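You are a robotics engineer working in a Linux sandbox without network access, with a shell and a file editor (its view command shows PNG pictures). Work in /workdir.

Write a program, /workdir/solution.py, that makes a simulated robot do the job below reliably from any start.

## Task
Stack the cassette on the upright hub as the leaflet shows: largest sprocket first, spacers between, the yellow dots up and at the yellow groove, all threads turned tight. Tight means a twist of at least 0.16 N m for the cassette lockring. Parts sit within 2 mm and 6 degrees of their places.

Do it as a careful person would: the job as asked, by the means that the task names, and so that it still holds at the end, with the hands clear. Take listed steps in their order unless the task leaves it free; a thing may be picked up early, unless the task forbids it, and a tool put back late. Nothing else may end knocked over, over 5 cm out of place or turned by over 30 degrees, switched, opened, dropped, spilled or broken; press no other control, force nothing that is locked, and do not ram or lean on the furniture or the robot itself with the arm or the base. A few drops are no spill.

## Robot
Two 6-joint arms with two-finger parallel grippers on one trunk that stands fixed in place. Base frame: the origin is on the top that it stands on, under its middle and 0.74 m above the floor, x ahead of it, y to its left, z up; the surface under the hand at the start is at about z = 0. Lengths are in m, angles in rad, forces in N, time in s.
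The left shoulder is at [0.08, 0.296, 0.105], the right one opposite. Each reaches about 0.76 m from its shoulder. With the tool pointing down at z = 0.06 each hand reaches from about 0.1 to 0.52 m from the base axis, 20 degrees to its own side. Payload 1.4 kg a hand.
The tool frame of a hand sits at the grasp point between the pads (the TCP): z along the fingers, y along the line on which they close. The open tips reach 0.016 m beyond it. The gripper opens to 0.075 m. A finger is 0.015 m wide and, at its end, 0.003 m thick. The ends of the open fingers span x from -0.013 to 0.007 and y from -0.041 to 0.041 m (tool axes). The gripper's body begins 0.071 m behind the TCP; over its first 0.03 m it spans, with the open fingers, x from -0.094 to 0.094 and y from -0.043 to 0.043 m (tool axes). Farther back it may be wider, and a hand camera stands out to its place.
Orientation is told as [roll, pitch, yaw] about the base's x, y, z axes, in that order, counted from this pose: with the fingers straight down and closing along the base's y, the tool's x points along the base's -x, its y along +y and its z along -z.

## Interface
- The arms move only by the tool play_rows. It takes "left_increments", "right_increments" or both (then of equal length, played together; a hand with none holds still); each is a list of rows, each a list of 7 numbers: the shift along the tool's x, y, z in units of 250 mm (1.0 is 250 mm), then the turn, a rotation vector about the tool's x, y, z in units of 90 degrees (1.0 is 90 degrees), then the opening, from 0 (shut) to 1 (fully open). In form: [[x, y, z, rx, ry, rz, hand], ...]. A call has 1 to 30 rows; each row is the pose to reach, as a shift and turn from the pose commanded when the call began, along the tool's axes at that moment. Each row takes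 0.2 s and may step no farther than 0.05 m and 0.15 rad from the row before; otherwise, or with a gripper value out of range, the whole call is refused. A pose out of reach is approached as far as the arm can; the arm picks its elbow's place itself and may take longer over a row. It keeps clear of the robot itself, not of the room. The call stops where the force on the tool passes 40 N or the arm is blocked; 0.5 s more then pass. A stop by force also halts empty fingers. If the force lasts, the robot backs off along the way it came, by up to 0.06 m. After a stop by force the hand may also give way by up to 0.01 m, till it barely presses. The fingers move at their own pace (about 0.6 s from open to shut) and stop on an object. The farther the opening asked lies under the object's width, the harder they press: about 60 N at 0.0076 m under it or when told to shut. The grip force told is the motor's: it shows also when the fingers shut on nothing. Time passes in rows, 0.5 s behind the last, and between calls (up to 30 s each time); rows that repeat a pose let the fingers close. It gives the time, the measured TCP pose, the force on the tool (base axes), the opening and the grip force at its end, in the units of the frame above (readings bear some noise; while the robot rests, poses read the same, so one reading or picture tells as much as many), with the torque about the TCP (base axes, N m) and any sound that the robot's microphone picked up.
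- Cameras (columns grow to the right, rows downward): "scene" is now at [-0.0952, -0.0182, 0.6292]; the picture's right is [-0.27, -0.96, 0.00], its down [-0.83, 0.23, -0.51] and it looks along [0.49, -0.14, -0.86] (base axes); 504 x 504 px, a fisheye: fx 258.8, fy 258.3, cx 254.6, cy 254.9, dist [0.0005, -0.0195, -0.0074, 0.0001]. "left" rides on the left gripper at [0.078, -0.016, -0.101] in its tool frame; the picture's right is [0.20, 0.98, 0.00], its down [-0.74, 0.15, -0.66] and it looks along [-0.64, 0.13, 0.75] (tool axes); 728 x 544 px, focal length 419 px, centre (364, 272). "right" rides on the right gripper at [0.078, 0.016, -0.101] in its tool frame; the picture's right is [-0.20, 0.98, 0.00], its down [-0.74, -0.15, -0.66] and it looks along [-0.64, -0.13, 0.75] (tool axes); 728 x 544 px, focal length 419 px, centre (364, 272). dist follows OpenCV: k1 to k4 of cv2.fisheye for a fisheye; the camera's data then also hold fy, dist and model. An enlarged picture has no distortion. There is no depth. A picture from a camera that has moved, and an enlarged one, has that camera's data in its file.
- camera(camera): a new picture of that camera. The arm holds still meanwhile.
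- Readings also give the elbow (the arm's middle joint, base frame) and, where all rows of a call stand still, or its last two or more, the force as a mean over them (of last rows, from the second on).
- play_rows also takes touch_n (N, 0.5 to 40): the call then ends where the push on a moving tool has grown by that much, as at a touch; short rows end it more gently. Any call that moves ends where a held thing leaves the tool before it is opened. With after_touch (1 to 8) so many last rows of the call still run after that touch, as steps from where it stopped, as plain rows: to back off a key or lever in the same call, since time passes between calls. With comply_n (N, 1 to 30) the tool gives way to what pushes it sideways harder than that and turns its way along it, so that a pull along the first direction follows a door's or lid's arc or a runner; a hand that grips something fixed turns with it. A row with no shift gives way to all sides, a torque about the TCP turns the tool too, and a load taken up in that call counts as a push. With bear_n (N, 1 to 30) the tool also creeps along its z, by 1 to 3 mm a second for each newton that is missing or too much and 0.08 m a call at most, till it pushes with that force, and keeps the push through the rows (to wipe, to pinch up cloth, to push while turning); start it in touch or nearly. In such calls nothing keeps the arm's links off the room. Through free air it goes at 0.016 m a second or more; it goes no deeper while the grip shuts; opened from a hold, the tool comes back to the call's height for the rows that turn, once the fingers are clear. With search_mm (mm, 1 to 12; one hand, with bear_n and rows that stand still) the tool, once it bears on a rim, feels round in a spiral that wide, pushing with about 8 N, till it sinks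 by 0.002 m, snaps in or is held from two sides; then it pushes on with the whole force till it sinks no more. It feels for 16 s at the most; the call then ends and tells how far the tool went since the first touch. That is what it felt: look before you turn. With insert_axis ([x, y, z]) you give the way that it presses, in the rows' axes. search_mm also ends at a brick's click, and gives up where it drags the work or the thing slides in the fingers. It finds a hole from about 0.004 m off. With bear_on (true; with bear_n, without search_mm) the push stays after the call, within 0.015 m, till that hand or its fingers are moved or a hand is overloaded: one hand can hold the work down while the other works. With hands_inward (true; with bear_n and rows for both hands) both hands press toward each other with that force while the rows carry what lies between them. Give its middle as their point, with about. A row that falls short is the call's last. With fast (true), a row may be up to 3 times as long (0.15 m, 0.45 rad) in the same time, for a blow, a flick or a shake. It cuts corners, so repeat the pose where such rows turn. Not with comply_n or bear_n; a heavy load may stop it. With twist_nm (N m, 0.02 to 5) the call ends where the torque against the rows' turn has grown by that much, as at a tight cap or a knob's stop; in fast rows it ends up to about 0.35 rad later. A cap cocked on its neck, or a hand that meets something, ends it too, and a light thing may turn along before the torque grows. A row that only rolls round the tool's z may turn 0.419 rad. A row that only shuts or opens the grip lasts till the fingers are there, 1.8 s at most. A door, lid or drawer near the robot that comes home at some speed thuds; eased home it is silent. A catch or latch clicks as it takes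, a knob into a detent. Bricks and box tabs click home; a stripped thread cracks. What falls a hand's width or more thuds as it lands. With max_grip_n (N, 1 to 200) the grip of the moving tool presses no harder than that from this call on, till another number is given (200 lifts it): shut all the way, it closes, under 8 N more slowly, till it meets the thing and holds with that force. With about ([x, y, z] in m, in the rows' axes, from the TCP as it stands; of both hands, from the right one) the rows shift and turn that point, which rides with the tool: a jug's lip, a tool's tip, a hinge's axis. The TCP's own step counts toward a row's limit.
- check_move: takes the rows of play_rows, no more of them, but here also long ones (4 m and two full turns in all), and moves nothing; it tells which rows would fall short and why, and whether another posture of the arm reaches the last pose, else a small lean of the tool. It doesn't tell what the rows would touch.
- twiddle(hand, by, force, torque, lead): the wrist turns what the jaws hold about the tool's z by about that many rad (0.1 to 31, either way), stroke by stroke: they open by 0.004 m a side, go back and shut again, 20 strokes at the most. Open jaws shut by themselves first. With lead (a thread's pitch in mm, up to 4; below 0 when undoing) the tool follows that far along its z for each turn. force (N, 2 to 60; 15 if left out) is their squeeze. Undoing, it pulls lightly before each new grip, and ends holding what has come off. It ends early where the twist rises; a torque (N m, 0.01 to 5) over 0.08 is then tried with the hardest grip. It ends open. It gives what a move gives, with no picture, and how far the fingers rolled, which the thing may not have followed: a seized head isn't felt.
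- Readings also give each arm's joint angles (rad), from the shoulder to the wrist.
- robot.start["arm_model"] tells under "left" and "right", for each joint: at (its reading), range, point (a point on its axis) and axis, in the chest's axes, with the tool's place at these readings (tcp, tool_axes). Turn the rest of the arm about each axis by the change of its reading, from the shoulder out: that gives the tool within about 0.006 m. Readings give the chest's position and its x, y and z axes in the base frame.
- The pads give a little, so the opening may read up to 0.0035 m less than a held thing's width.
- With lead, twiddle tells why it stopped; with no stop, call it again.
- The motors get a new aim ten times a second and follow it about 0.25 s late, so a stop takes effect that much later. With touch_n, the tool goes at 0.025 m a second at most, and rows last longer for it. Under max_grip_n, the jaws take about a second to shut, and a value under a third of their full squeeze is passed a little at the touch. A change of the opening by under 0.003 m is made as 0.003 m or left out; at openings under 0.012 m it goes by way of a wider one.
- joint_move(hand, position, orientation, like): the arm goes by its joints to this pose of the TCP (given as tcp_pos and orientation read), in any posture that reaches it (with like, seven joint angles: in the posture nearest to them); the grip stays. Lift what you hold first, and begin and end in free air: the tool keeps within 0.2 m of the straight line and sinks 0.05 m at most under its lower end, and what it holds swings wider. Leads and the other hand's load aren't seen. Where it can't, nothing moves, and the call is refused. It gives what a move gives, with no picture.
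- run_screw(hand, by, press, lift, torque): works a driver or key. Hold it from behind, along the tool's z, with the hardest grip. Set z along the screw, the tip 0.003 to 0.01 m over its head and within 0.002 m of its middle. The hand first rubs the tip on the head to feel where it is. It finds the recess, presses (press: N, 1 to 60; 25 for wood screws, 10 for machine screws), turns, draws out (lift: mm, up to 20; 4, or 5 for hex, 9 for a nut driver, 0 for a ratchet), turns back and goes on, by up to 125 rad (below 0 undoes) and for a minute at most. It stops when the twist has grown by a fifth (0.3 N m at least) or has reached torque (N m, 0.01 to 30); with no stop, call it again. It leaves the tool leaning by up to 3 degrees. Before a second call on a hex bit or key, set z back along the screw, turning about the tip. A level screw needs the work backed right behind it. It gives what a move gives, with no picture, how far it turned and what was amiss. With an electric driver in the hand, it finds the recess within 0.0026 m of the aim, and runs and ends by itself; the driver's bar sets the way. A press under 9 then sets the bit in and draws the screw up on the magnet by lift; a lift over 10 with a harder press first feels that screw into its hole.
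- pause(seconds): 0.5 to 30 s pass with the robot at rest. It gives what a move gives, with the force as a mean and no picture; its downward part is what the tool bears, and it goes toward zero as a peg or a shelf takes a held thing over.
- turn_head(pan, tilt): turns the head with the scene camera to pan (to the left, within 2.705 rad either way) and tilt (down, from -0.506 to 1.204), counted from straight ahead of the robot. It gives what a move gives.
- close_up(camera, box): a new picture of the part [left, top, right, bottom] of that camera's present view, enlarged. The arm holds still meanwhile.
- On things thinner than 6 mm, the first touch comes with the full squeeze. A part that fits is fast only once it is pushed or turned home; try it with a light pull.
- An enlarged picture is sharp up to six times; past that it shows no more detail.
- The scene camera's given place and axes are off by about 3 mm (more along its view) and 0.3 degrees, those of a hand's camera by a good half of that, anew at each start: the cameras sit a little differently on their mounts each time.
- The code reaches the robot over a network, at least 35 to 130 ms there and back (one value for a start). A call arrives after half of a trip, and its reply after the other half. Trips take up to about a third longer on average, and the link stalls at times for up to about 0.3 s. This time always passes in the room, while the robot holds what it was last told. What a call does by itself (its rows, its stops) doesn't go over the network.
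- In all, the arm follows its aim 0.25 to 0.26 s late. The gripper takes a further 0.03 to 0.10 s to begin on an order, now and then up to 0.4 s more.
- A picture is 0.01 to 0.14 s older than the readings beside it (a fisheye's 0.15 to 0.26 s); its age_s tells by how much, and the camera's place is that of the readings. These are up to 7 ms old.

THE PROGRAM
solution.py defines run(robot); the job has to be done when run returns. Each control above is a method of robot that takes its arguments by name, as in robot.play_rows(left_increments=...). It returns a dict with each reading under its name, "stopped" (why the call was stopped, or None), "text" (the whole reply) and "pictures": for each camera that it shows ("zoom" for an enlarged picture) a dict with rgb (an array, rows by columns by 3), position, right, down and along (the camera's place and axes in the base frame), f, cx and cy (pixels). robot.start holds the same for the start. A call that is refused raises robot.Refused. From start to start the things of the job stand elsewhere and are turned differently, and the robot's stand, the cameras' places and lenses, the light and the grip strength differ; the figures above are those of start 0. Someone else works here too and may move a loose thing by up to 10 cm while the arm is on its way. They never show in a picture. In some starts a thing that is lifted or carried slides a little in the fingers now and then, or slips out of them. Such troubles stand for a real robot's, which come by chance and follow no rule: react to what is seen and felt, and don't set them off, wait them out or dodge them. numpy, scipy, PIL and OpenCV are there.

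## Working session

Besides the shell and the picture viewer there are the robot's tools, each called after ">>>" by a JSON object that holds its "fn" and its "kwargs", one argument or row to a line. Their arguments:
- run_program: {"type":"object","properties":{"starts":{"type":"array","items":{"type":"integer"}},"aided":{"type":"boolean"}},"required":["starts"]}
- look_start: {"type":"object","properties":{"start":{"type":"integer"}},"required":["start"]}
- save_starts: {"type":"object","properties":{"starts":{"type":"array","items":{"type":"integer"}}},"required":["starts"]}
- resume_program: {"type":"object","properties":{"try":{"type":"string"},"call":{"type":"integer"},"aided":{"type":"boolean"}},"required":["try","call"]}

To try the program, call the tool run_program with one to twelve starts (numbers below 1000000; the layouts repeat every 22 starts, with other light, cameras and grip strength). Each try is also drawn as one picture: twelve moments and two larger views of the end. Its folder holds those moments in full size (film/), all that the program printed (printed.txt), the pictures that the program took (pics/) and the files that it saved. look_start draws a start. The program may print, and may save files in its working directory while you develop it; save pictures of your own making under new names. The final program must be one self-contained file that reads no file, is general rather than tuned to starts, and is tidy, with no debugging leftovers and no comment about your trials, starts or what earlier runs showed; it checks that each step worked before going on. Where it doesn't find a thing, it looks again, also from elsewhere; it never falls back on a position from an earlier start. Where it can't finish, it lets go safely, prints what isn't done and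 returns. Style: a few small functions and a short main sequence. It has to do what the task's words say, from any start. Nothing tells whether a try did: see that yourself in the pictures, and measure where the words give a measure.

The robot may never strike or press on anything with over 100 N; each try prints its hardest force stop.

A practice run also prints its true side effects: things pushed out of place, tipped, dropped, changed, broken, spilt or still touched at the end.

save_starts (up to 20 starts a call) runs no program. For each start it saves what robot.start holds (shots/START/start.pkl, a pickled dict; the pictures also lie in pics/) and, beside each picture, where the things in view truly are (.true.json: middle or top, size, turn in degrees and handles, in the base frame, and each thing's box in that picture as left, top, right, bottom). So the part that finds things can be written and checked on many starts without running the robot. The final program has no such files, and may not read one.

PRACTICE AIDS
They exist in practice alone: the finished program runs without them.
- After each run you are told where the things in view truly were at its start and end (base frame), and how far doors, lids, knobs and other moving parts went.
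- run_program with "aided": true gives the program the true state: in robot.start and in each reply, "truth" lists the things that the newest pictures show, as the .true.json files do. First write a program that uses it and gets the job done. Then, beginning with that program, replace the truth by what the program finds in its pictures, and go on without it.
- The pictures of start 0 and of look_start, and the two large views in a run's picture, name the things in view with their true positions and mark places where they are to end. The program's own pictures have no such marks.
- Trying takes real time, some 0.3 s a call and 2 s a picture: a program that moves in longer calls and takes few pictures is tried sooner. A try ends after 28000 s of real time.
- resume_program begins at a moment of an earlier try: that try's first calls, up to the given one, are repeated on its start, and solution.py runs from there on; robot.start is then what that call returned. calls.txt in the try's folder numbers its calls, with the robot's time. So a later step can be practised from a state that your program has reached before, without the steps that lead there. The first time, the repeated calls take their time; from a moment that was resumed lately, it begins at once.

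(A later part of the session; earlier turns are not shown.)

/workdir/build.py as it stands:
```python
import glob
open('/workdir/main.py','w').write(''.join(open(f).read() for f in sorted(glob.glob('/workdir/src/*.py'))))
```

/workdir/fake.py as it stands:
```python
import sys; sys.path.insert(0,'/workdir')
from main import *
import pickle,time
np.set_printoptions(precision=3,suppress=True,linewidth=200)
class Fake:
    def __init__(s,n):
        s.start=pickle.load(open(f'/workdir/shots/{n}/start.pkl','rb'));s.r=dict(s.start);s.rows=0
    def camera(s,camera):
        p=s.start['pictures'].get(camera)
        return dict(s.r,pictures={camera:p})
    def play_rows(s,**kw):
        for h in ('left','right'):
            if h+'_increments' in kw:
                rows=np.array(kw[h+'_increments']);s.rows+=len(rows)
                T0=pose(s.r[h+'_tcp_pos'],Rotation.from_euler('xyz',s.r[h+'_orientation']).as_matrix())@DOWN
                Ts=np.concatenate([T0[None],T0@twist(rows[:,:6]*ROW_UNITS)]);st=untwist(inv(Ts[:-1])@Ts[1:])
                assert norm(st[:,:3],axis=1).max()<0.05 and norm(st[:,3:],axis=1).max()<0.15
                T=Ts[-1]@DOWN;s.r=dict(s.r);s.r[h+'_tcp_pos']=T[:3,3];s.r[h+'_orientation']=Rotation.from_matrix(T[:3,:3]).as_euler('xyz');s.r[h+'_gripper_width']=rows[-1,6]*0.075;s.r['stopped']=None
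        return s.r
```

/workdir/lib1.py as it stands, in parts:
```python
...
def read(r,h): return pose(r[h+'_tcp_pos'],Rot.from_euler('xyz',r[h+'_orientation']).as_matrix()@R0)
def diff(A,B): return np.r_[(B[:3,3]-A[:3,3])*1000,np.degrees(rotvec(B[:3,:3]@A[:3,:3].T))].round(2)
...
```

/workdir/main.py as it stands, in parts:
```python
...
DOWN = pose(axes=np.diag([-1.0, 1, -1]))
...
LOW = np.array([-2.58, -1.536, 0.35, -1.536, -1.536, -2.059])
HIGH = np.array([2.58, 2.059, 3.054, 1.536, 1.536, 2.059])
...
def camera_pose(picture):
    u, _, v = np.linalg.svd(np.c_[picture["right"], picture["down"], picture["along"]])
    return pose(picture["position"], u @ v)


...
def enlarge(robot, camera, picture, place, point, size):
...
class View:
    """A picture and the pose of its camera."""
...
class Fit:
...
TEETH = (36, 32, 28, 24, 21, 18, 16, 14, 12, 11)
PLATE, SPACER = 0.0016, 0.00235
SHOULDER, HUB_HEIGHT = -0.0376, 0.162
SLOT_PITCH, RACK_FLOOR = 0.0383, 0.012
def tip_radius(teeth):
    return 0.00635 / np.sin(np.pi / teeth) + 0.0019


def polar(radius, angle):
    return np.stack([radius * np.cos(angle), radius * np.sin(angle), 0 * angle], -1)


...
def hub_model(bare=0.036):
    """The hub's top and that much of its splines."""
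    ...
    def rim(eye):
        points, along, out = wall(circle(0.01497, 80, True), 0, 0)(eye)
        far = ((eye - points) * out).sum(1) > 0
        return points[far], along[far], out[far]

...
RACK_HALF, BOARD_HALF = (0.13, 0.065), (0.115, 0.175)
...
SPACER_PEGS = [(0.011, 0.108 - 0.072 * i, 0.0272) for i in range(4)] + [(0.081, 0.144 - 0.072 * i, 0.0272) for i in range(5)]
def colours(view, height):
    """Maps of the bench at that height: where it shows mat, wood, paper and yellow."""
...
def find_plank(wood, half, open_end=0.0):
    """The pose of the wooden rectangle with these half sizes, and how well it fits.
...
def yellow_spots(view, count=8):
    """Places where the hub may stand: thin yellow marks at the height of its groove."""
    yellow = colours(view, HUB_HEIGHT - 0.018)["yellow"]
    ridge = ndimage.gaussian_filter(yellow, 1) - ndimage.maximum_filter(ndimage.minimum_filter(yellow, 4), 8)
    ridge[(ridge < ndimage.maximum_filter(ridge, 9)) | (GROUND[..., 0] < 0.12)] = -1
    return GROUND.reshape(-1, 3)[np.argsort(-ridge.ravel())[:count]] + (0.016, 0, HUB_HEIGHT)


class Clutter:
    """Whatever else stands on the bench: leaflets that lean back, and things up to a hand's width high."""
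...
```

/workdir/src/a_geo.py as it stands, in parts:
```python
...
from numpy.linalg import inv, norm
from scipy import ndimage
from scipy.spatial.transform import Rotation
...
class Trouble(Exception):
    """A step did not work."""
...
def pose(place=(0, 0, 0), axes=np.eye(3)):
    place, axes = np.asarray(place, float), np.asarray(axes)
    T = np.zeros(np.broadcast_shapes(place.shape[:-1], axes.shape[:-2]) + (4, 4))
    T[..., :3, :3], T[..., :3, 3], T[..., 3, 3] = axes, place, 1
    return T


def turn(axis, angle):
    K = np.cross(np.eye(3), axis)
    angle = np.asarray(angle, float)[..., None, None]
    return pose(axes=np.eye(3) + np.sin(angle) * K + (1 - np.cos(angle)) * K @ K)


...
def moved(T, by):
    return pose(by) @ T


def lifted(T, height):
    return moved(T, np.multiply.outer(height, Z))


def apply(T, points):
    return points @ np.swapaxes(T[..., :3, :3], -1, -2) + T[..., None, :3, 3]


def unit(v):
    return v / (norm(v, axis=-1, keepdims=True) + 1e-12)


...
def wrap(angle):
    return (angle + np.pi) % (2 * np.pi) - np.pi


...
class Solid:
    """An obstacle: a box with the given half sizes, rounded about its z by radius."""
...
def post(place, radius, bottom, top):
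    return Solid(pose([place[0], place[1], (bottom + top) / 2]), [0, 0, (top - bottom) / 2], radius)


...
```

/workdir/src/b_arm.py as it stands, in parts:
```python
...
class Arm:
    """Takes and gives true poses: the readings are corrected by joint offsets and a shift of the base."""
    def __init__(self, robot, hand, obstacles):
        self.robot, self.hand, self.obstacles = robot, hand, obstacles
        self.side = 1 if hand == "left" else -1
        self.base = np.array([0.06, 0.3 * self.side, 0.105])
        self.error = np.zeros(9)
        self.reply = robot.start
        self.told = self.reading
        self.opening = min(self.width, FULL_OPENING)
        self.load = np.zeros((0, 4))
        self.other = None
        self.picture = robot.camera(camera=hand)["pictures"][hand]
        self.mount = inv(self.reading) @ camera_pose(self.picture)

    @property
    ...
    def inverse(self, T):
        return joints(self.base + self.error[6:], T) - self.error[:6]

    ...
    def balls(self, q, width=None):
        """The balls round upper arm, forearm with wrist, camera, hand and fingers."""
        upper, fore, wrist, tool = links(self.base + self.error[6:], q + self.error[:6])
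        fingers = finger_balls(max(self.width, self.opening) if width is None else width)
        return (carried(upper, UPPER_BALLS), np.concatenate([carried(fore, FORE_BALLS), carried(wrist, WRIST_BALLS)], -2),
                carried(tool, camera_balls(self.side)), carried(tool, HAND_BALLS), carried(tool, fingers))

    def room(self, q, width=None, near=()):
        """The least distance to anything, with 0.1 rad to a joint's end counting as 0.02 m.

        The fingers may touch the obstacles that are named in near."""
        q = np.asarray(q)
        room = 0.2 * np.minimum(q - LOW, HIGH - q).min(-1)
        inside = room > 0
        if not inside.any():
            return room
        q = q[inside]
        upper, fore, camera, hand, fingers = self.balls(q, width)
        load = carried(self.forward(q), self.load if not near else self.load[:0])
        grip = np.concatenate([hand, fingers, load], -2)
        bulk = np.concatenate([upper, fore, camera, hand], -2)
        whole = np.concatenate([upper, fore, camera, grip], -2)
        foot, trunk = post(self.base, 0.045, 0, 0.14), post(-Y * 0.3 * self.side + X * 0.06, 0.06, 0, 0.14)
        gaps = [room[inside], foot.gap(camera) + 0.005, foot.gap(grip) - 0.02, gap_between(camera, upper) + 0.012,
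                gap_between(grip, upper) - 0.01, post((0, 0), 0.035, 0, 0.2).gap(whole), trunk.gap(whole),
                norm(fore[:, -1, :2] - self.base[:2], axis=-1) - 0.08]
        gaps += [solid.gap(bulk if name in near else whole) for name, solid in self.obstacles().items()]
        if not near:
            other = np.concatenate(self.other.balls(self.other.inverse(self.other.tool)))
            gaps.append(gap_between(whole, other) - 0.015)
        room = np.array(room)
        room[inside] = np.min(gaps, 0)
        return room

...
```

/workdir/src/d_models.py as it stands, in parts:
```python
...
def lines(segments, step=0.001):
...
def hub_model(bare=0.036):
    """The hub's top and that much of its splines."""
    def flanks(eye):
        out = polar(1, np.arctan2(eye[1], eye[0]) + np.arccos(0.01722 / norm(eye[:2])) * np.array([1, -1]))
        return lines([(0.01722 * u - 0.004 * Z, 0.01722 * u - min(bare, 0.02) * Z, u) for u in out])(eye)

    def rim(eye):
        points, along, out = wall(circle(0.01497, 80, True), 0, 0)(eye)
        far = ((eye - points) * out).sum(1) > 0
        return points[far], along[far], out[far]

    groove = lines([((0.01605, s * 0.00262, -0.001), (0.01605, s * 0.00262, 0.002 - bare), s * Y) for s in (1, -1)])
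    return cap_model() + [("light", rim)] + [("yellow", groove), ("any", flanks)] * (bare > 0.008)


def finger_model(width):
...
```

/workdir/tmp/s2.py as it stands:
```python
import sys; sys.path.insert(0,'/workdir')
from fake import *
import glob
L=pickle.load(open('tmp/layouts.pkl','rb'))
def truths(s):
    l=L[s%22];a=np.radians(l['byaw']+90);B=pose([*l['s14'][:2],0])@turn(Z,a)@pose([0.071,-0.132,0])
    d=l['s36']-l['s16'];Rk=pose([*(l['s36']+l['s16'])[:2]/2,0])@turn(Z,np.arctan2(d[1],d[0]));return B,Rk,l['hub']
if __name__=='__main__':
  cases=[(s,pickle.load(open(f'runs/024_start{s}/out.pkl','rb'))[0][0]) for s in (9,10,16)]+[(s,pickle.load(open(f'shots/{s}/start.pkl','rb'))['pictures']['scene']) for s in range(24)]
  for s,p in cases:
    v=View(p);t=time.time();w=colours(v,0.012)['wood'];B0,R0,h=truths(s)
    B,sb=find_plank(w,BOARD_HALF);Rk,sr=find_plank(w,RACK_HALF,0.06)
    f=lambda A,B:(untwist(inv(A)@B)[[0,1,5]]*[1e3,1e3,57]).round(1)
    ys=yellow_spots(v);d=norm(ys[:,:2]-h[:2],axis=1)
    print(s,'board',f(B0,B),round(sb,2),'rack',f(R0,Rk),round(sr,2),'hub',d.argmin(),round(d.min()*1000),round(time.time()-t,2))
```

```bash
cd /workdir && python3 - <<'E'
s=open('src/b_arm.py').read()
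s=s.replace("for name, solid in self.obstacles().items()]","for name, solid in self.obstacles()]")
open('src/b_arm.py','w').write(s)
E
cat > src/f_bench.py <<'E'


def seat(teeth):
    """The height of a stacked sprocket's middle in the hub's frame."""
    return SHOULDER + TEETH.index(teeth) * (PLATE + SPACER) + PLATE / 2


def disc(T, teeth):
    return Solid(T, [0, 0, PLATE / 2], tip_radius(teeth))


class Bench:
    """Where the things are and how far the work has got."""

    def __init__(self, robot):
        self.robot = robot
        self.hub = self.rack = self.board = self.clutter = self.picture = None
        self.racked = dict.fromkeys(TEETH[:7], np.eye(4))
        self.spacer_pegs = list(SPACER_PEGS)
        self.stacked = []

    def slot(self, teeth):
        """The pose that a sprocket has in the rack with its dot at the top."""
        place = [(3 - TEETH.index(teeth)) * SLOT_PITCH, 0, RACK_FLOOR + tip_radius(teeth) - 0.0003]
        return self.rack @ pose(place) @ turn(Y, -np.pi / 2)

    def things(self):
        solids = [("hub", post(self.hub[:3, 3], 0.0175, 0, self.hub[2, 3])),
                  ("flange", post(self.hub[:3, 3], 0.035, 0, self.hub[2, 3] + SHOULDER - 0.006)),
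                  ("foot", Solid(moved(self.hub, -self.hub[2, 3] * Z), [0.055, 0.055, 0.01])),
                  ("rack", Solid(self.rack, [*RACK_HALF, 0.028])), ("board", Solid(self.board, [*BOARD_HALF, 0.03]))]
        solids += [(teeth, disc(self.slot(teeth) @ offset, teeth)) for teeth, offset in self.racked.items()]
        return solids + [("stack", disc(lifted(self.hub, seat(teeth)), teeth)) for teeth in self.stacked]

    def obstacles(self):
        table = [("table", Solid(pose(-Z), [9, 9, 1]))]
        if self.clutter is None:
            return table + [("unknown", Solid(pose(0.63 * X), [0.5, 9, 0.18]))]
        return table + [("clutter", self.clutter)] + self.things()

    def look(self, point=None, size=None):
        """A picture from the head, enlarged to a square of that size round the point."""
        if point is None:
            self.picture = self.robot.camera(camera="scene")["pictures"]["scene"]
            return View(self.picture)
        return View(enlarge(self.robot, "scene", self.picture, camera_pose(self.picture), point, size))

    def find_hub(self, view):
        for spot in yellow_spots(view):
            close = self.look(spot, 0.19)
            fit = close.fit(hub_model(), pose(spot) @ turn(Z, np.pi), [0.01, 0.01, 0.0001, 0.001, 0.001, 0.1], 0.025)
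            fit = close.fit(hub_model(), pose([*fit.place[:2, 3], HUB_HEIGHT]) @ turn(Z, np.pi), [0.01, 0.01, 0.0001, 0.001, 0.001, 0.003])
            if fit.share > 0.55:
                return fit.place
        return None

    def survey(self):
        """Finds hub, rack and board, turning the head if need be."""
        for pan in (-0.3, -0.8, 0.2):
            self.robot.turn_head(pan=pan, tilt=1.0)
            self.robot.pause(seconds=0.5)
            view = self.look()
            wood = colours(view, 0.012)["wood"]
            (rack, rack_match), (board, board_match) = find_plank(wood, RACK_HALF, 0.06), find_plank(wood, BOARD_HALF)
            self.hub = self.find_hub(view) if self.hub is None else self.hub
            if self.hub is not None and rack_match > 0.6 and board_match > 0.6:
                self.rack, self.board = rack, board
                self.clutter = Clutter(view, [solid for _, solid in self.things()])
                return
        raise Trouble("hub, rack and board were not all found")
E
cat > src/g_plan.py <<'E'


# ---------------------------------------------------------------- choosing grips (tool poses in a part's frame)

ENOUGH_ROOM, LEAST_ROOM = 0.02, 0.006
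PINCH_DEPTH, PINCH_OPENING = 0.014, 0.02
ANGLES = np.radians(np.arange(-150, 151, 5))


def pinch(teeth, angle, skew, side):
    """A grip on a sprocket's faces; the hand comes from angle, and the tips lie skew farther round the rim."""
    back, across = polar(1, angle), np.multiply.outer(side, Z)
    axes = np.stack([np.cross(back, across), across, -back], -1)
    return pose(polar(tip_radius(teeth) - PINCH_DEPTH, angle + skew) + 0.016 * back, axes)


def drawn_back(grip, teeth):
    """The pose in which the fingers of a pinch have just left the sprocket."""
    tips = (grip @ pose(0.016 * Z))[..., :3, 3]
    way = unit(unit(tips) - grip[..., :3, 2])
    corner = apply(grip, np.array([(0.007, 0, 0.016), (-0.005, 0, 0.016), (-0.02, 0, 0), (-0.04, 0, -0.025)]))
    ahead = (corner * way[..., None, :]).sum(-1)
    inside = np.maximum((tip_radius(teeth) + 0.012) ** 2 - (corner**2).sum(-1) + ahead**2, 0)
    return moved(grip, way * (np.sqrt(inside) - ahead * (inside > 0)).max(-1)[..., None])


def release_height(teeth):
    """How low a pinched sprocket goes, with a finger under it."""
    return seat(teeth) + 0.005


def least_room(arm, poses, width, near):
    return np.minimum(arm.room(arm.inverse(np.array(poses)), width, near).min(0), ENOUGH_ROOM)


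def pinch_rooms(bench, arm, teeth):
    """The room that each pinch (skew, side, angle) leaves at the rack and at the hub."""
    skews = np.radians([0, -20, 20, -45, 45, -70, 70, -90, 90])
    skew, side, angle = np.meshgrid(skews, (1, -1), ANGLES, indexing="ij")
    grips = pinch(teeth, angle, skew, side)
    away = drawn_back(grips, teeth)
    slot, low = bench.slot(teeth), lifted(bench.hub, release_height(teeth))
    at_rack = least_room(arm, [slot @ grips, slot @ away, lifted(slot @ grips, 0.025)], PINCH_OPENING, [teeth])
    at_hub = least_room(arm, [lifted(bench.hub, 0.02) @ grips, low @ grips, low @ away], 0.006, ["stack", teeth])
    return grips, at_rack - 0.003 * abs(skew), at_hub - 0.003 * abs(skew)


def plan_pinch(bench, arms, teeth, rolled):
    """The next thing to do with a sprocket that is rolled so far in its slot: an arm, its pose at the slot and a turn.

    With no turn the sprocket goes to the hub. Else it has to be turned in its slot first, since no
    hand can both take it out and put it on with the dot at the groove."""
    rooms = [(arm, *pinch_rooms(bench, arm, teeth)) for arm in arms]
    roll = np.subtract.outer(ANGLES, ANGLES) - rolled
    best = None
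    for arm, grips, at_rack, at_hub in rooms:
        room = np.minimum(at_rack[..., :, None], at_hub[..., None, :])
        worth = np.where(room > LEAST_ROOM, room, -1) - np.where(abs(roll) > 0.05, 0.006 + 0.003 * abs(roll), 0)
        i = np.unravel_index(worth.argmax(), worth.shape)
        if best is None or worth[i] > best[0]:
            best = worth[i], arm, grips[i[:3]], roll[i[2:]]
    worth, arm, grip, needed = best
    if worth < -0.5:
        raise Trouble(f"no hand can take the {teeth} tooth sprocket from the rack to the hub")
    if abs(needed) <= 0.05:
        return arm, grip, 0
    strokes = []
    for arm, grips, at_rack, _ in rooms:
        for steps in range(1, round(abs(needed) / (ANGLES[1] - ANGLES[0])) + 2):
            room = np.lib.stride_tricks.sliding_window_view(at_rack, steps + 1, -1).min(-1)
            i = np.unravel_index(room.argmax(), room.shape)
            angle = min(steps * (ANGLES[1] - ANGLES[0]), abs(needed))
            if room[i] > LEAST_ROOM:
                first = grips[i[0], i[1], i[2] + steps * (needed < 0)]
                strokes.append((angle / abs(needed) + 30 * room[i], arm, first, np.sign(needed) * angle))
    if not strokes:
        raise Trouble(f"no hand can turn the {teeth} tooth sprocket in its slot")
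    return max(strokes, key=lambda stroke: stroke[0])[1:]


def edge_grip(angle, lean, below):
    """A grip across a flat part's rim with the fingers' lower corners, which reach that far below its middle."""
    lean = np.asarray(lean, float)
    inward = np.minimum(below / np.tan(2 * lean), 0.004)
    touch = np.stack([0.006 - below * np.sin(lean) - inward * np.cos(lean), 0 * lean,
                      0.015 - below * np.cos(lean) + inward * np.sin(lean)], -1)
    return turn(Z, angle) @ turn(Y, -lean) @ DOWN @ pose(-touch)


LEANS = np.radians([15, 20, 25, 30, 35, 40])
AROUND = np.radians(np.arange(-180, 180, 5))


def edge_rooms(bench, arm, part, angles, below, width):
    """The room that each edge grip (lean, angle) leaves at the part and, from all round, at the hub."""
    grips = edge_grip(angles, LEANS[:, None], below)
    at_part = least_room(arm, [part @ grips, lifted(part, 0.03) @ grips], width, ["board"])
    at_hub = least_room(arm, [lifted(bench.hub, h) @ grips for h in (0.025, -0.006)], width, ["hub", "stack"])
    penalty = 0.008 * abs(LEANS[:, None] - LEANS[2])
    return grips, at_part - penalty, at_hub - penalty
E
python3 build.py && cat > tmp/p3.py <<'E'
import sys; sys.path.insert(0,'/workdir');sys.path.insert(0,'/workdir/tmp')
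from s2 import *
class Boxes:
    def __init__(s,hub):
        s.s=[Solid(pose([0.425 if hub[0]>0.29 else 0.375,hub[1]+0.445,0]),[0.015,0.055,0.108]),Solid(pose([hub[0]+0.11,hub[1]-0.17,0])@turn(Y,0.5)@pose([0.1,0,0.15]),[0.1,0.21,0.15])]
    def gap(s,b): return np.minimum(*[x.gap(b) for x in s.s])
def setup(s):
    robot=Fake(s);bench=Bench(robot);B,Rk,h=truths(s)
    if s==16: h=[0.265,-0.44]
    bench.board,bench.rack,bench.hub,bench.clutter=B,Rk,pose([*h[:2],HUB_HEIGHT])@turn(Z,np.pi),Boxes(h)
    arms=[Arm(robot,h,bench.obstacles) for h in ('left','right')];arms[0].other,arms[1].other=arms[::-1]
    return robot,bench,arms
def desc(arm,g,t):
    a=np.arctan2(-g[1,2],-g[0,2]);tips=(g@pose(0.016*Z))[:3,3];b=wrap(np.arctan2(tips[1],tips[0])-a)
    return f"{arm.hand[0].upper()}{'+-'[int(g[2,1]<0)]}{np.degrees(a):.0f}"+(f"b{np.degrees(b):.0f}" if abs(b)>.01 else '')+(f"r{np.degrees(t):.0f}" if t else '')
if __name__=='__main__':
  for s in [int(a) for a in sys.argv[1:]] or range(22):
    robot,bench,arms=setup(s);out=[];t0=time.time()
    for teeth in TEETH[:7]:
        rolled=0;o=''
        try:
            for k in range(6):
                arm,g,t=plan_pinch(bench,arms,teeth,rolled);o+=desc(arm,g,t)+' ';rolled+=t
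                if not t: break
        except Trouble as e: o+='FAIL '
        out.append(o);del bench.racked[teeth];bench.stacked.append(teeth)
    print(s,'| '.join(out),round(time.time()-t0,1))
E
python3 tmp/p3.py
```

```text
0 FAIL | L+0b90 | L+-5b-45 | L+-10b-20 | L+-15 | L+-20 | FAIL  0.8
1 L-90b-70r-65 R+-15b90 | L-15r55 L-20b-45r65 L-15r15 L-20b-20 | L-10r60 L-10r55 L-10 | L-5r60 L-10b-45 | L-5r50 L-5 | L-0r15 L-0 | FAIL  1.8
2 R+-45b45r-40 R+-45b45r-40 R+-55b-45 | L+0b90 | L--10b70 | L--10 | L--5 | L--10 | FAIL  1.1
3 L-40b-90r-35 L-40b-90r-35 L-45b-90r-45 R+-40b70 | L+45b-70r-50 L+45b-70r-55 R+-25 | L+-5b-45r40 L+0 | L--15b-20 | L--20 | L--20 | FAIL  1.5
4 R+-20r-10 R+-20r-10 R+-20r-10 R+-20r-10 R+-25b90r-20 R+-20b45r-15 | L+5b90r35 L+30b-70 | L-15b-90r50 L-30 | L+-5b-45 | L+-10 | L--10 | FAIL  1.6
5 L-20r45 L-20 | L-10r35 L-10 | L-5r25 L-5 | L-0b-70 | L--5b-45 | L--10 | FAIL  1.2
6 L+-5b90 | L-80b-90r-80 R+-30b70 | L+25r20 L-0 | L--5b-70 | L--10b-20 | L--15 | FAIL  1.1
7 L-25r45 L-25r5 L-15b45 | L-20r45 L-10b45 | L-15r30 L-10 | L-5r20 L-5 | L-5r20 L-5 | L--5b20 | FAIL  1.5
8 L-15r40 L-10b45 | L-10r35 L-5b45 | L-5r25 L-5 | L-0b-70 | L--5b-20 | L--5 | FAIL  1.2
9 FAIL | FAIL | L+-15b70 | L+-5 | L+-5 | L+-5 | FAIL  0.8
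10 L-90b-70r-75 R+-25b90 | L-10b-45r75 L-50b20 | L-5r25 L-5 | L-0r20 L-0 | L-0r15 L-0 | L--5 | FAIL  1.3
11 L-70b-90r-60 L-70b-90r-60 R+-55b90 | L-70b-90r-75 L-55r-40 R+-35 | L-65b-70r-70 L-50r-40 R+-30 | L--10b-45 | L+15r10 L--10 | L--15 | FAIL  1.7
12 L+-10b90 | L+-5b90 | L-0b-70 | L--10b-45 | L--15 | L--10 | FAIL  0.9
13 R+-50b70r-30 R+-25b-70 | L-35b90r-35 L-35b90r-35 L-35b90r-35 R+-40b20 | L+-5b70 | L--10b-20 | L--15 | L--25 | FAIL  1.2
14 L+-5b90 | L+10r35 L-10b20 | L-0b-70 | L-0b-70 | L--10b-20 | L--10 | FAIL  1.0
15 L-75r-60 R--30b-20 | L-80b-70r-75 L-55r-40 R+-35 | L-75b-20r-70 L-40r-30 R+-25b20 | L-0b-20r70 L-0r20 L--5 | L-15b-70r55 L-40 | L-0r10 L--5 | FAIL  1.7
16 R+-15b90 | FAIL | FAIL | R+-45b90r75 R--40b45r50 L-30b-20 | R+-30b70r65 R+-25b20r45 L-25 | R+-25b45r55 R+-25b45r50 L-25 | FAIL  1.1
17 L-25r30 L-15b45 | L+15r40 L+15 | L+20r15 L-5 | L--5b20 | L--5 | L--5 | FAIL  1.2
18 L-95b-70r-50 L-90b-70r-40 R+-40b90 | L-35b-90r55 L-20b45 | L-20r40 L-15b20 | L-15r35 L-15 | L-10r30 L-10 | L-5r15 L-5 | FAIL  1.5
19 L-25b-90r55 L-20b45 | L+15b-45r40 L-20 | L+-5b70 | L--5b-45 | L--10b-20 | L--10 | FAIL  1.1
20 L+-5b90 | L--5b70 | L+5r10 L-5 | L--5 | L--5 | L--15 | FAIL  1.0
21 L-25r40 L-20 | L-15r35 L-15 | L-10r25 L-10b-20 | L--5b70 | L--5b45 | L--5 | FAIL  1.1
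```

```bash
cd /workdir && sed -i 's/0.006, \["stack", teeth\])/0.006, ["hub", "stack", teeth])/' src/g_plan.py && python3 build.py && cat > tmp/p4.py <<'E'
from p3 import *
def rng(v):
    i=np.flatnonzero(v>0.003)
    if not len(i): return '-'
    sp=np.split(i,np.flatnonzero(np.diff(i)>1)+1);return ','.join(f"{np.degrees(ANGLES[a[0]]):.0f}..{np.degrees(ANGLES[a[-1]]):.0f}({v[a].max()*1000:.0f})" for a in sp)
s,teeth=int(sys.argv[1]),int(sys.argv[2])
robot,bench,arms=setup(s)
for t in TEETH[:TEETH.index(teeth)]: del bench.racked[t];bench.stacked.append(t)
sk=[0,-20,20,-45,45,-70,70,-90,90]
for arm in arms:
    g,a,b=pinch_rooms(bench,arm,teeth)
    for i in np.argsort(sk):
        for j in (0,1):
            p=0.003*np.radians(abs(sk[i]))
            if (a[i,j]+p>0.003).any() or sk[i]==0: print(arm.hand[0],'+-'[j],sk[i],'rack',rng(a[i,j]+p),'hub',rng(b[i,j]+p))
E
python3 tmp/p4.py 0 36; python3 tmp/p4.py 9 36;python3 tmp/p4.py 9 32; python3 tmp/p4.py 4 36
```

```text
l + 0 rack - hub -20..-15(16)
l - 0 rack - hub -
l - 90 rack 15..25(4) hub -90..-85(11),-30..0(11)
r + 0 rack - hub 15..30(18),60..100(20)
r - 0 rack - hub 35..50(17),80..100(20)
l + 0 rack - hub -10..-10(3)
l - 0 rack - hub -
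r + 0 rack - hub 20..105(20)
r - 0 rack - hub 40..105(20)
l + -90 rack -15..15(13) hub 10..10(4)
l - -90 rack 0..5(6) hub -
l + 0 rack - hub -10..-5(5)
l - 0 rack - hub -
l - 90 rack -20..15(12) hub -80..-80(4),-5..5(4)
r + 0 rack - hub 20..110(20)
r - 0 rack - hub 40..105(20)
l + 0 rack - hub -40..-40(4)
l - 0 rack - hub -35..-20(20)
l + 90 rack 25..50(16) hub -60..-40(10)
l - 90 rack 30..55(9) hub -65..-45(11)
r + -90 rack -5..0(10) hub -10..-10(5)
r + -70 rack -15..-5(16) hub -
r + -45 rack -35..-10(20) hub -
r + -20 rack -40..-15(20) hub -
r + 0 rack -35..-15(20) hub -
r - 0 rack - hub -
r + 20 rack -35..-20(20) hub -
r + 45 rack -40..-20(20) hub -
r + 70 rack -45..-25(20) hub 40..50(16)
r + 90 rack -50..-25(20) hub 35..60(20)
```

```bash
cd /workdir && cat > tmp/p5.py <<'E'
from p3 import *
def why(arm,T,width,near):
    q=arm.inverse(T);m=0.2*np.minimum(q-LOW,HIGH-q);d={f'J{m.argmin()+1}':m.min()}
    if m.min()>-0.03:
        B=dict(zip(('up','fore','cam','hand','fing'),arm.balls(q,width)))
        for n,s in arm.obstacles():
            for k,b in B.items():
                if not(k=='fing' and n in near): d[f'{n}/{k}']=s.gap(b)
    k=min(d,key=d.get);return f'{k}{d[k]*1000:.0f}'
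if __name__=='__main__':
    s,teeth,ai=map(int,sys.argv[1:4]);robot,bench,arms=setup(s);arm=arms[ai]
    for t in TEETH[:TEETH.index(teeth)]: del bench.racked[t];bench.stacked.append(t)
    for side,skew in eval(sys.argv[4]):
        for a in eval(sys.argv[5]):
            g=pinch(teeth,np.radians(np.array(a)),np.radians(skew),np.array(side));aw=drawn_back(g,teeth);sl=bench.slot(teeth);low=lifted(bench.hub,release_height(teeth))
            print(side,skew,a,'rack',[why(arm,T,0.02,[teeth]) for T in (sl@g,sl@aw,lifted(sl@g,0.02))],'hub',[why(arm,T,0.006,['hub','stack']) for T in (lifted(bench.hub,0.02)@g,low@g,low@aw)])
E
python3 tmp/p5.py 9 36 0 '((1,-90),(-1,90),(1,90),(-1,-90))' '(-30,-15,0,15,30)';python3 tmp/p5.py 0 36 1 '((1,0),(1,45),(1,-45))' '(-80,-60,-40)'
```

```text
1 -90 -30 rack ['clutter/cam-26', 'J4-44', 'clutter/cam-26'] hub ['J31', 'J3-31', 'J3-47']
1 -90 -15 rack ['clutter/cam-25', 'J4-31', 'clutter/cam-15'] hub ['J37', 'J3-21', 'J3-47']
1 -90 0 rack ['clutter/cam-4', 'J4-29', 'J4-13'] hub ['J325', 'J35', 'J3-25']
1 -90 15 rack ['J41', 'J4-38', 'J4-19'] hub ['J511', 'flange/fing11', 'J4-570']
1 -90 30 rack ['J4-14', 'J4-62', 'J4-35'] hub ['J4-500', 'J4-535', 'J4-546']
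-1 90 -30 rack ['J4-5', 'J4-48', 'J4-25'] hub ['J34', 'J3-26', 'J3-35']
-1 90 -15 rack ['J45', 'J4-34', 'J4-15'] hub ['J318', 'J3-4', 'J32']
-1 90 0 rack ['J47', 'J4-32', 'J4-14'] hub ['J345', 'flange/fing11', 'J421']
-1 90 15 rack ['J41', 'J4-41', 'J4-20'] hub ['J59', 'J59', 'J4-527']
-1 90 30 rack ['J4-14', 'J4-65', 'J4-34'] hub ['J4-486', 'J4-518', 'J4-497']
1 90 -30 rack ['J4-19', 'J4-78', 'J4-49'] hub ['J329', 'J310', 'J412']
1 90 -15 rack ['J4-8', 'J4-69', 'J4-36'] hub ['flange/fing58', 'flange/fing21', 'J427']
1 90 0 rack ['J4-7', 'J4-66', 'J4-33'] hub ['J545', 'flange/fing21', 'J523']
1 90 15 rack ['J4-13', 'J4-68', 'J4-39'] hub ['J55', 'J55', 'J4-477']
1 90 30 rack ['J4-29', 'J4-76', 'J4-54'] hub ['J4-436', 'J4-463', 'J4-434']
-1 -90 -30 rack ['clutter/fore-42', 'J4-74', 'J4-32'] hub ['J310', 'J3-16', 'J3-20']
-1 -90 -15 rack ['clutter/fore-42', 'J4-68', 'clutter/fore-42'] hub ['J3-4', 'J3-42', 'J3-48']
-1 -90 0 rack ['clutter/hand-13', 'J4-67', 'J4-26'] hub ['J3-5', 'J3-45', 'J2-85']
-1 -90 15 rack ['J4-9', 'J4-71', 'J4-35'] hub ['J34', 'J3-26', 'J4-601']
-1 -90 30 rack ['J4-26', 'J4-83', 'J4-59'] hub ['J4-527', 'J4-573', 'J4-579']
1 0 -80 rack ['clutter/hand-26', 'clutter/hand-26', 'clutter/cam-26'] hub ['J4-346', 'J4-362', 'J4-362']
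1 0 -60 rack ['J3-22', 'J3-22', 'J3-22'] hub ['J4-344', 'J4-361', 'J4-361']
1 0 -40 rack ['J3-22', 'J3-22', 'J3-22'] hub ['J4-341', 'J4-360', 'J4-360']
1 45 -80 rack ['clutter/cam-14', 'clutter/cam-26', 'clutter/cam-14'] hub ['J4-345', 'J4-361', 'J4-361']
1 45 -60 rack ['J3-22', 'J3-22', 'J3-22'] hub ['J4-342', 'J4-360', 'J4-361']
1 45 -40 rack ['J3-22', 'J3-22', 'J3-22'] hub ['J4-393', 'J4-422', 'J4-408']
1 -45 -80 rack ['clutter/fore-40', 'clutter/fore-42', 'clutter/hand-32'] hub ['J4-346', 'J4-362', 'J4-362']
1 -45 -60 rack ['clutter/cam-26', 'clutter/cam-26', 'clutter/cam-26'] hub ['J4-345', 'J4-361', 'J4-361']
1 -45 -40 rack ['J3-22', 'J3-22', 'J3-22'] hub ['J4-342', 'J4-360', 'J4-361']
```

```bash
cd /workdir && python3 - <<'E'
s=open('src/g_plan.py').read()
s=s.replace("""    tips = (grip @ pose(0.016 * Z))[..., :3, 3]
    way = unit(unit(tips) - grip[..., :3, 2])
""","""    way = unit((grip @ pose(0.016 * Z))[..., :3, 3])
""").replace("skews = np.radians([0, -20, 20, -45, 45, -70, 70, -90, 90])","skews = np.radians(np.arange(-105, 106, 15))").replace("lifted(slot @ grips, 0.025)","lifted(slot @ grips, 0.02)")
open('src/g_plan.py','w').write(s)
s=open('src/b_arm.py').read()
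s=s.replace("""        room = 0.2 * np.minimum(q - LOW, HIGH - q).min(-1)
        inside = room > 0
""","""        play = np.minimum(q - LOW, HIGH - q).min(-1)
        inside = play > 0
        room = np.where(inside, 0.004 + 0.16 * play, -0.01)
""").replace("        room = np.array(room)\n","")
open('src/b_arm.py','w').write(s)
E
python3 build.py; python3 tmp/p3.py
```

```text
0 FAIL | L+0b75 | L+-5b-45 | L+-15 | L+-20 | L+-15 | L+-15  1.5
1 L-90b-60r-65 R+-15b75 | L-15b-15r60 L-20b-45r65 L-15r5 L-15b-15 | L-10r60 L-10r55 L-10 | L-5r60 L-10b-45 | L-5r50 L-5 | L-0r20 L-0 | R+-65b60r25 L-10b-15  3.1
2 R+-45b45r-40 R+-25b-75 | L+0b75 | L--15b60 | L--10 | L--5 | L--5 | L--10  1.7
3 L--5b-75 | L+45b-60r-50 L+55b-75r-60 R+-30b15 | L--10b-45 | L--15b-15 | L--20 | L--20 | L--20  1.8
4 R+-15r-15 R+-15r-15 R+-20b90r-25 R+-20b90r-20 R+-25b75 | L-30b-90r35 L+30b-60 | L+0b-60 | L+-5b-30 | L+-10 | L--15 | L--20  2.2
5 L-20r45 L-20 | L-10r35 L-10 | L-0b-60 | L-0b-60 | L--5b-45 | L--10 | L--10  1.8
6 L+-5b90 | L--5b75 | L--10b60 | L--5b-45 | L--10b-30 | L--10b-15 | L--10  1.5
7 L-25b-15r50 L-15b45 | L-20r45 L-15b30 | L-10r30 L-10 | L-0b60 | L-0b60 | L-0r15 L-0 | L--5  2.0
8 L-0b75 | L--5b75 | L--5b60 | L-0b-45 | L--5b-45 | L-0b-45 | L--5  1.3
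9 FAIL | L+-5b90 | L+-20b60 | L+-5 | L+-5 | L+-5 | L+0  1.2
10 L-90b-60r-75 R+-25b75 | L-10b-45r75 L-45b15 | L--5b75 | L-0b-60 | L-0b-60 | L--5b-45 | L--5b-30  1.5
11 L-80b-90r-80 L-60b-75r-50 R+-50b30 | L-0b-90 | L--10b-60 | L--10b-45 | L--10b-30 | L--10r10 L--10 | L--15b-15  1.9
12 L+-10b90 | L+-5b75 | L--5b-45 | L--10b-30 | L--15 | L--15 | L--10  1.4
13 R+-50b60r-30 R+-30b-60 | L+0b90 | L+-5b-60 | L--10b-15 | L--20 | L--25 | L--15  1.4
14 L+-5b90 | L+-5b75 | L--10b60 | L--5b-45 | L--10b-30 | L--10b-15 | L--15  1.3
15 L-90b-90r-90 L-55r-35 R+-45b15 | L-85b-75r-80 L-50r-35 R+-35 | L-80b-45r-80 L+65r-20 R+-20b-15 | L-0b-15r70 L-0r20 L--5 | L-15b-60r55 L-0r15 L--5 | L-20r-15 R+-5b-15 | L-0r15 L-0  3.2
16 R+-5b90 | R+-10b90 | R+-10b75 | R+-10b75 | R+-5b75 | R+-25b45r60 R+-25b30r50 L-25 | L-25r35 R+-15b45r60 L-25b-30  1.4
17 L+0b75 | L+0b75 | L-0b60 | L--5b15 | L--5 | L--5b15 | L-0  1.3
18 L-95b-75r-50 L-90b-60r-40 R+-40b75 | R-0b-75 | L-20r40 L-15b15 | L-15r30 L-10 | L-10r30 L-10 | L-5r25 L-5 | L-0r15 L-0  2.2
19 L+-5b90 | L+-5b75 | L-0b-60 | L--5b-45 | L--10b-15 | L--10 | L--15  1.3
20 L+0b75 | L-0b60 | L--5b60 | L--5 | L--5 | L--5 | L--15  1.4
21 L-20r40 L-20 | L-0b75 | L-0b60 | L--5b60 | L--5b45 | R+0b-45 | R+0b-30  1.4
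```

```bash
cd /workdir && python3 tmp/p5.py 9 36 0 '((1,-90),(1,-105),(-1,90),(-1,105),(1,105))' '(-10,0,10)';python3 tmp/p5.py 0 36 0 '((1,-90),(-1,90),(-1,105),(1,90))' '(-10,0,10,20)'
```

```text
1 -90 -10 rack ['clutter/cam-18', 'clutter/cam-22', 'J4-13'] hub ['J311', 'J3-14', 'J3-38']
1 -90 0 rack ['clutter/cam-4', 'clutter/cam-4', 'J4-13'] hub ['J325', 'J35', 'J3-30']
1 -90 10 rack ['J44', 'J40', 'J4-16'] hub ['J532', 'flange/fing11', 'J3-14']
1 -105 -10 rack ['clutter/cam-25', 'clutter/cam-26', 'clutter/cam-15'] hub ['J318', 'J3-4', 'J3-21']
1 -105 0 rack ['clutter/cam-11', 'clutter/cam-21', 'clutter/cam-2'] hub ['J331', 'flange/fing-2', 'J3-20']
1 -105 10 rack ['36/hand1', 'clutter/cam-4', 'J40'] hub ['flange/hand36', 'flange/fing-2', 'J3-11']
-1 90 -10 rack ['J47', 'J41', 'J4-14'] hub ['J326', 'J36', 'J420']
-1 90 0 rack ['J47', 'J41', 'J4-14'] hub ['J345', 'flange/fing11', 'J430']
-1 90 10 rack ['J44', 'J4-2', 'J4-17'] hub ['J527', 'flange/fing11', 'J520']
-1 105 -10 rack ['36/hand1', '32/hand0', 'J43'] hub ['J331', 'flange/fing-2', 'flange/hand22']
-1 105 0 rack ['36/hand1', '32/hand-0', 'J43'] hub ['flange/hand36', 'flange/fing-2', 'flange/hand22']
-1 105 10 rack ['36/hand1', '32/hand-1', 'J40'] hub ['flange/hand36', 'flange/fing-2', 'flange/hand22']
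1 105 -10 rack ['J410', '36/cam7', 'J4-12'] hub ['flange/fing56', 'flange/fing19', 'J441']
1 105 0 rack ['J410', '36/cam7', 'J4-11'] hub ['J556', 'flange/fing19', 'flange/cam43']
1 105 10 rack ['J47', 'J46', 'J4-13'] hub ['J527', 'flange/fing19', 'J529']
1 -90 -10 rack ['clutter/cam-1', 'clutter/cam-26', 'J4-7'] hub ['J341', 'flange/fing11', 'J3-11']
1 -90 0 rack ['36/hand10', 'clutter/cam-11', 'J42'] hub ['flange/hand49', 'flange/fing11', 'J35']
1 -90 10 rack ['36/hand10', 'clutter/cam9', 'J49'] hub ['J59', 'J59', 'J513']
1 -90 20 rack ['36/hand10', '36/hand15', 'J412'] hub ['J4-491', 'J4-524', 'J4-551']
-1 90 -10 rack ['36/hand10', 'J414', 'J4-4'] hub ['flange/hand49', 'flange/fing11', 'J437']
-1 90 0 rack ['36/hand10', '36/hand15', 'J45'] hub ['J544', 'flange/fing11', 'J535']
-1 90 10 rack ['36/hand10', '36/hand15', 'J411'] hub ['J57', 'J57', 'J55']
-1 90 20 rack ['32/fing9', 'clutter/cam5', 'J414'] hub ['J4-476', 'J4-506', 'J4-471']
-1 105 -10 rack ['36/hand1', '32/hand0', 'J410'] hub ['flange/hand36', 'flange/fing-2', 'flange/hand22']
-1 105 0 rack ['36/hand1', '32/hand-0', '32/fing12'] hub ['flange/hand36', 'flange/fing-2', 'flange/hand22']
-1 105 10 rack ['36/hand1', '32/hand-1', '32/fing11'] hub ['J518', 'flange/fing-2', 'flange/hand22']
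-1 105 20 rack ['36/hand1', 'clutter/cam-16', '32/fing10'] hub ['J4-477', 'J4-508', 'J5-5']
1 90 -10 rack ['J412', 'J48', 'J4-7'] hub ['flange/fing58', 'flange/fing21', 'flange/fing53']
1 90 0 rack ['32/fing18', 'J418', 'J44'] hub ['J531', 'flange/fing21', 'J528']
1 90 10 rack ['32/fing17', 'clutter/fing17', 'J411'] hub ['J54', 'J54', 'J53']
1 90 20 rack ['clutter/hand-0', 'clutter/hand-12', 'J414'] hub ['J4-416', 'J4-444', 'J4-402']
```

```bash
cd /workdir && python3 - <<'E'
s=open('src/g_plan.py').read()
a=s.index('def least_room');b=s.index('def edge_grip')
s=s[:a]+'''def out_of_slot(teeth, lean, part=1.0):
    """Lifts a sprocket, in its slot's axes, by that part of the way out; leaning it lets the wrist reach higher."""
    bottom = -tip_radius(teeth) * X
    return pose(bottom + np.multiply.outer(part, 0.021 * X)) @ turn(Y, lean * np.square(part)) @ pose(-bottom)


def least_room(arm, poses, width, near):
    return np.minimum(arm.room(arm.inverse(np.array(poses)), width, near).min(0), ENOUGH_ROOM)


def pinch_rooms(bench, arm, teeth, slot):
    """All pinches (by skew, side and angle) and the room that they leave in the slot, on the way out and at the hub."""
    skew, side, angle = np.meshgrid(SKEWS, (1, -1), ANGLES, indexing="ij")
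    grips = pinch(teeth, angle, skew, side)
    away, low = drawn_back(grips, teeth), lifted(bench.hub, release_height(teeth))
    in_slot = least_room(arm, [slot @ grips, slot @ away], PINCH_OPENING, [teeth])
    out = np.max([least_room(arm, [slot @ out_of_slot(teeth, lean) @ grips], PLATE, [teeth]) - 0.03 * abs(lean)
                  for lean in SLOT_LEANS], 0)
    at_hub = least_room(arm, [lifted(bench.hub, 0.015) @ grips, low @ grips, low @ away], 0.006, ["hub", "stack", teeth])
    return grips, in_slot, np.minimum(in_slot, out), at_hub


def worth(room):
    return np.where(room > LEAST_ROOM, room, -1)


def plan_pinch(bench, arms, teeth, slot, rolled):
    """The next thing to do with a sprocket that is rolled so far in its slot: an arm, a pinch in the slot and a turn.

    With no turn the sprocket goes to the hub. Else it has to be turned in its slot first, since no
    hand can both take it out and put it on with the dot at the groove."""
    rooms = [(arm, *pinch_rooms(bench, arm, teeth, slot)) for arm in arms]
    rolls = np.subtract.outer(ANGLES, ANGLES) - rolled
    effort = np.where(abs(rolls) > STEP / 2, 0.005 + 0.003 * abs(rolls), 0) + 0.003 * SKEWS[:, None, None, None] ** 2
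    ways = []
    for arm, grips, _, out, at_hub in rooms:
        value = worth(np.minimum(out[..., :, None], at_hub[..., None, :])) - effort
        i = np.unravel_index(value.argmax(), value.shape)
        ways.append((value[i], arm, grips[i[:3]], rolls[i[2:]]))
    value, arm, grip, needed = max(ways, key=lambda way: way[0])
    if value < -0.5:
        raise Trouble(f"no hand can take the {teeth} tooth sprocket from the rack to the hub")
    if abs(needed) <= STEP / 2:
        return arm, grip, 0
    strokes = []
    for (arm, grips, in_slot, _, _), steps in itertools.product(rooms, range(1, int(abs(needed) / STEP) + 2)):
        room = np.lib.stride_tricks.sliding_window_view(in_slot, steps + 1, -1).min(-1)
        angle = min(steps * STEP, abs(needed))
        value = 30 * (worth(room) - 0.001 * SKEWS[:, None, None] ** 2) + angle / abs(needed)
        i = np.unravel_index(value.argmax(), value.shape)
        strokes.append((value[i], arm, grips[i[0], i[1], i[2] + steps * (needed < 0)], np.sign(needed) * angle))
    value, arm, grip, angle = max(strokes, key=lambda stroke: stroke[0])
    if value < 0:
        raise Trouble(f"no hand can turn the {teeth} tooth sprocket in its slot")
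    return arm, grip, angle


'''+s[b:]
s=s.replace("ANGLES = np.radians(np.arange(-150, 151, 5))","STEP = np.radians(5)\nANGLES, SKEWS, SLOT_LEANS = STEP * np.arange(-26, 27), 3 * STEP * np.arange(-7, 8), (0, 0.12, -0.12)").replace("0.02, 0.006\n","0.02, 0.005\n")
open('src/g_plan.py','w').write(s)
s=open('src/b_arm.py').read()
s=s.replace("0.004 + 0.16 * play","0.005 + 0.15 * play")
s=s.replace("""        self.mount = inv(self.reading) @ camera_pose(self.picture)
""","""        spread = [0.002, 0.002, 0.002, 0.0001, 0.0001, 0.003]
        fingers = View(self.picture).fit(finger_model(self.width), self.reading, spread, 0.004)
        off = (inv(self.reading) @ fingers.place)[:3, 3] if fingers.share > 0.5 else np.zeros(3)
        self.mount = pose(-off) @ inv(self.reading) @ camera_pose(self.picture)
""")
open('src/b_arm.py','w').write(s)
s=open('src/d_models.py').read()
s=s.replace("""    groove = lines([((0.01605, s * 0.00262, -0.001), (0.01605, s * 0.00262, 0.002 - bare), s * Y) for s in (1, -1)])
    return""","""    def groove(eye):
        sides = [s for s in (1, -1) if s * eye[1] < 0.4 * norm(eye[:2])]
        return lines([((0.01605, s * 0.00262, -0.001), (0.01605, s * 0.00262, 0.002 - bare), s * Y) for s in sides])(eye)

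    return""")
open('src/d_models.py','w').write(s)
s=open('tmp/p3.py').read()
s=s.replace("plan_pinch(bench,arms,teeth,rolled)","plan_pinch(bench,arms,teeth,bench.slot(teeth),rolled)").replace("{'+-'[int(g[2,1]<0)]}","{'pm'[int(g[2,1]<0)]}")
open('tmp/p3.py','w').write(s)
E
sed -i 's/^from scipy import ndimage/from scipy import ndimage, optimize/' src/a_geo.py
python3 build.py; python3 tmp/p3.py
```

```text
0 Lp5b90 | Lp0b75 | Lp-5b-45 | Lp-15 | Lp-20 | Lp-15 | Lp-15  1.8
1 Lm90b-60r-65 Rp-15b75 | Lm20b-60r65 Lm20b-60r65 Lm15b-15 | Lm15b-60r65 Lm10r50 Lm10 | Lm10b-60r65 Lm10b-30 | Lm5r45 Lm5b-15 | Lm0r20 Lm0 | Rp-65b60r25 Lm10b-15  3.8
2 Rp-45b45r-40 Rp-60r-10 Rp-30b-30 | Lp0b75 | Lm-15b60 | Lm-10 | Lm-5 | Lm-5b15 | Lm-10  2.3
3 Lm-5b-75 | Lp45b-60r-50 Lp55b-75r-60 Rp-30b15 | Lm-10b-45 | Lm-15b-15 | Lm-20 | Lm-20 | Lm-20  2.2
4 Rp-20b90r-25 Lp70b-90r-40 Rp-20b90 | Lm35b-90r35 Lp30b-60 | Lp15b-45r45 Lm25 | Lp-5b-30 | Lp-10 | Lm-15 | Lm-20  2.6
5 Lp30r45 Lm15b15 | Lp35r35 Lm10 | Lm0b-60 | Lm0b-60 | Lm-5b-45 | Lm-5b-45 | Lm-10  2.2
6 Lp-5b90 | Lm80b-75r-80 Lp30r-10 Rp-25b15 | Lm-5b-45 | Lm-5b-45 | Lm-10b-30 | Lm-10b-15 | Lm-10  2.3
7 Lm35b-90r50 Lm15b45 | Lm20r45 Lm15b30 | Lm10r30 Lm10 | Lm0b60 | Lm0b60 | Lm0r15 Lm0 | Lm-5  2.7
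8 Lm15r40 Lm10b45 | Lm10r30 Lm5b30 | Lm-5b60 | Lm0b-45 | Lm-5b-30 | Lm-10b30 | Lm-5b-15  2.2
9 Lm-5b90 | Lm0b75 | Lp-10b45 | Lp-5 | Lp-5 | Lp-5 | Lp0  1.6
10 Lm90b-60r-75 Rp-25b75 | Lm5b-90r85 Lm10r40 Lm10b-15 | Lm5r25 Lm5 | Lm0b-60 | Lm0b-60 | Lm-5b-45 | Lm-5b-30  2.2
11 Lm80b-90r-80 Lm60b-75r-50 Rp-50b30 | Lm75b-75r-80 Lm50r-35 Rp-35 | Lm-10b-60 | Lm-10b-30 | Lm-10b-30 | Lm-10r5 Lm-10b-15 | Lm-15b-15  2.6
12 Lp-10b75 | Lp-5b75 | Lm-5b-45 | Lm-15b-15 | Lm-15 | Lm-15 | Lm-10  1.7
13 Rp-50b60r-30 Rp-25b-60 | Lm-5b75 | Lp-5b-60 | Lm-10b-15 | Lm-20 | Lm-25 | Lm-15  1.7
14 Lp20b-45r45 Lm20b15 | Lp-5b75 | Lm-10b60 | Lm-5b-45 | Lm-10b-30 | Lm-10b-15 | Lm-15  2.0
15 Lm90b-90r-90 Lm55r-35 Rp-45b15 | Lm85b-75r-80 Lm45r-30 Rp-35b15 | Lm80b-45r-80 Lp65r-20 Rp-20b-15 | Lm25r-25 Rp-10b-30 | Lm15r-15 Rp-5b-30 | Lm15r-15 Rp-5b-15 | Lm0r15 Lm0  3.7
16 Rp-5b90 | Rp-10b75 | Rp-10b75 | Rp-10b75 | Rp-30b60r65 Lm25r40 Lm25b-15 | Rp-25b45r60 Rp-25b30r45 Lm25b-15 | Rp-5b45r45 Rp-15b45r65 Lm25  2.3
17 Lp0b75 | Lp15r25 Lm15b15 | Lp20r15 Lm5 | Lm-5b15 | Lm-5 | Lm-5b15 | Lm0b30  2.0
18 Lm95b-75r-50 Lm85b-60r-40 Rp-40b75 | Lm30r-5 Rm-5b-60 | Lm20r40 Lm15b15 | Lm15r30 Lm10 | Lm10r25 Lm10b-15 | Lm5r20 Lm5b-15 | Lm0r15 Lm0  3.1
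19 Lm15b-90r65 Lm35b15 | Lp-5b60 | Lm-10b60 | Lm-5b-45 | Lm-10b-15 | Lm-10b-15 | Lm-15  2.0
20 Lp0b75 | Lm0b60 | Lm-10b45 | Lm-5 | Lm-5 | Lm-5 | Lm-15  1.9
21 Lm0b75 | Lm15r30 Lm15b-15 | Lm-5b60 | Lm-5b60 | Lm-5b45 | Rp0b-30 | Rp0b-30  1.9
```

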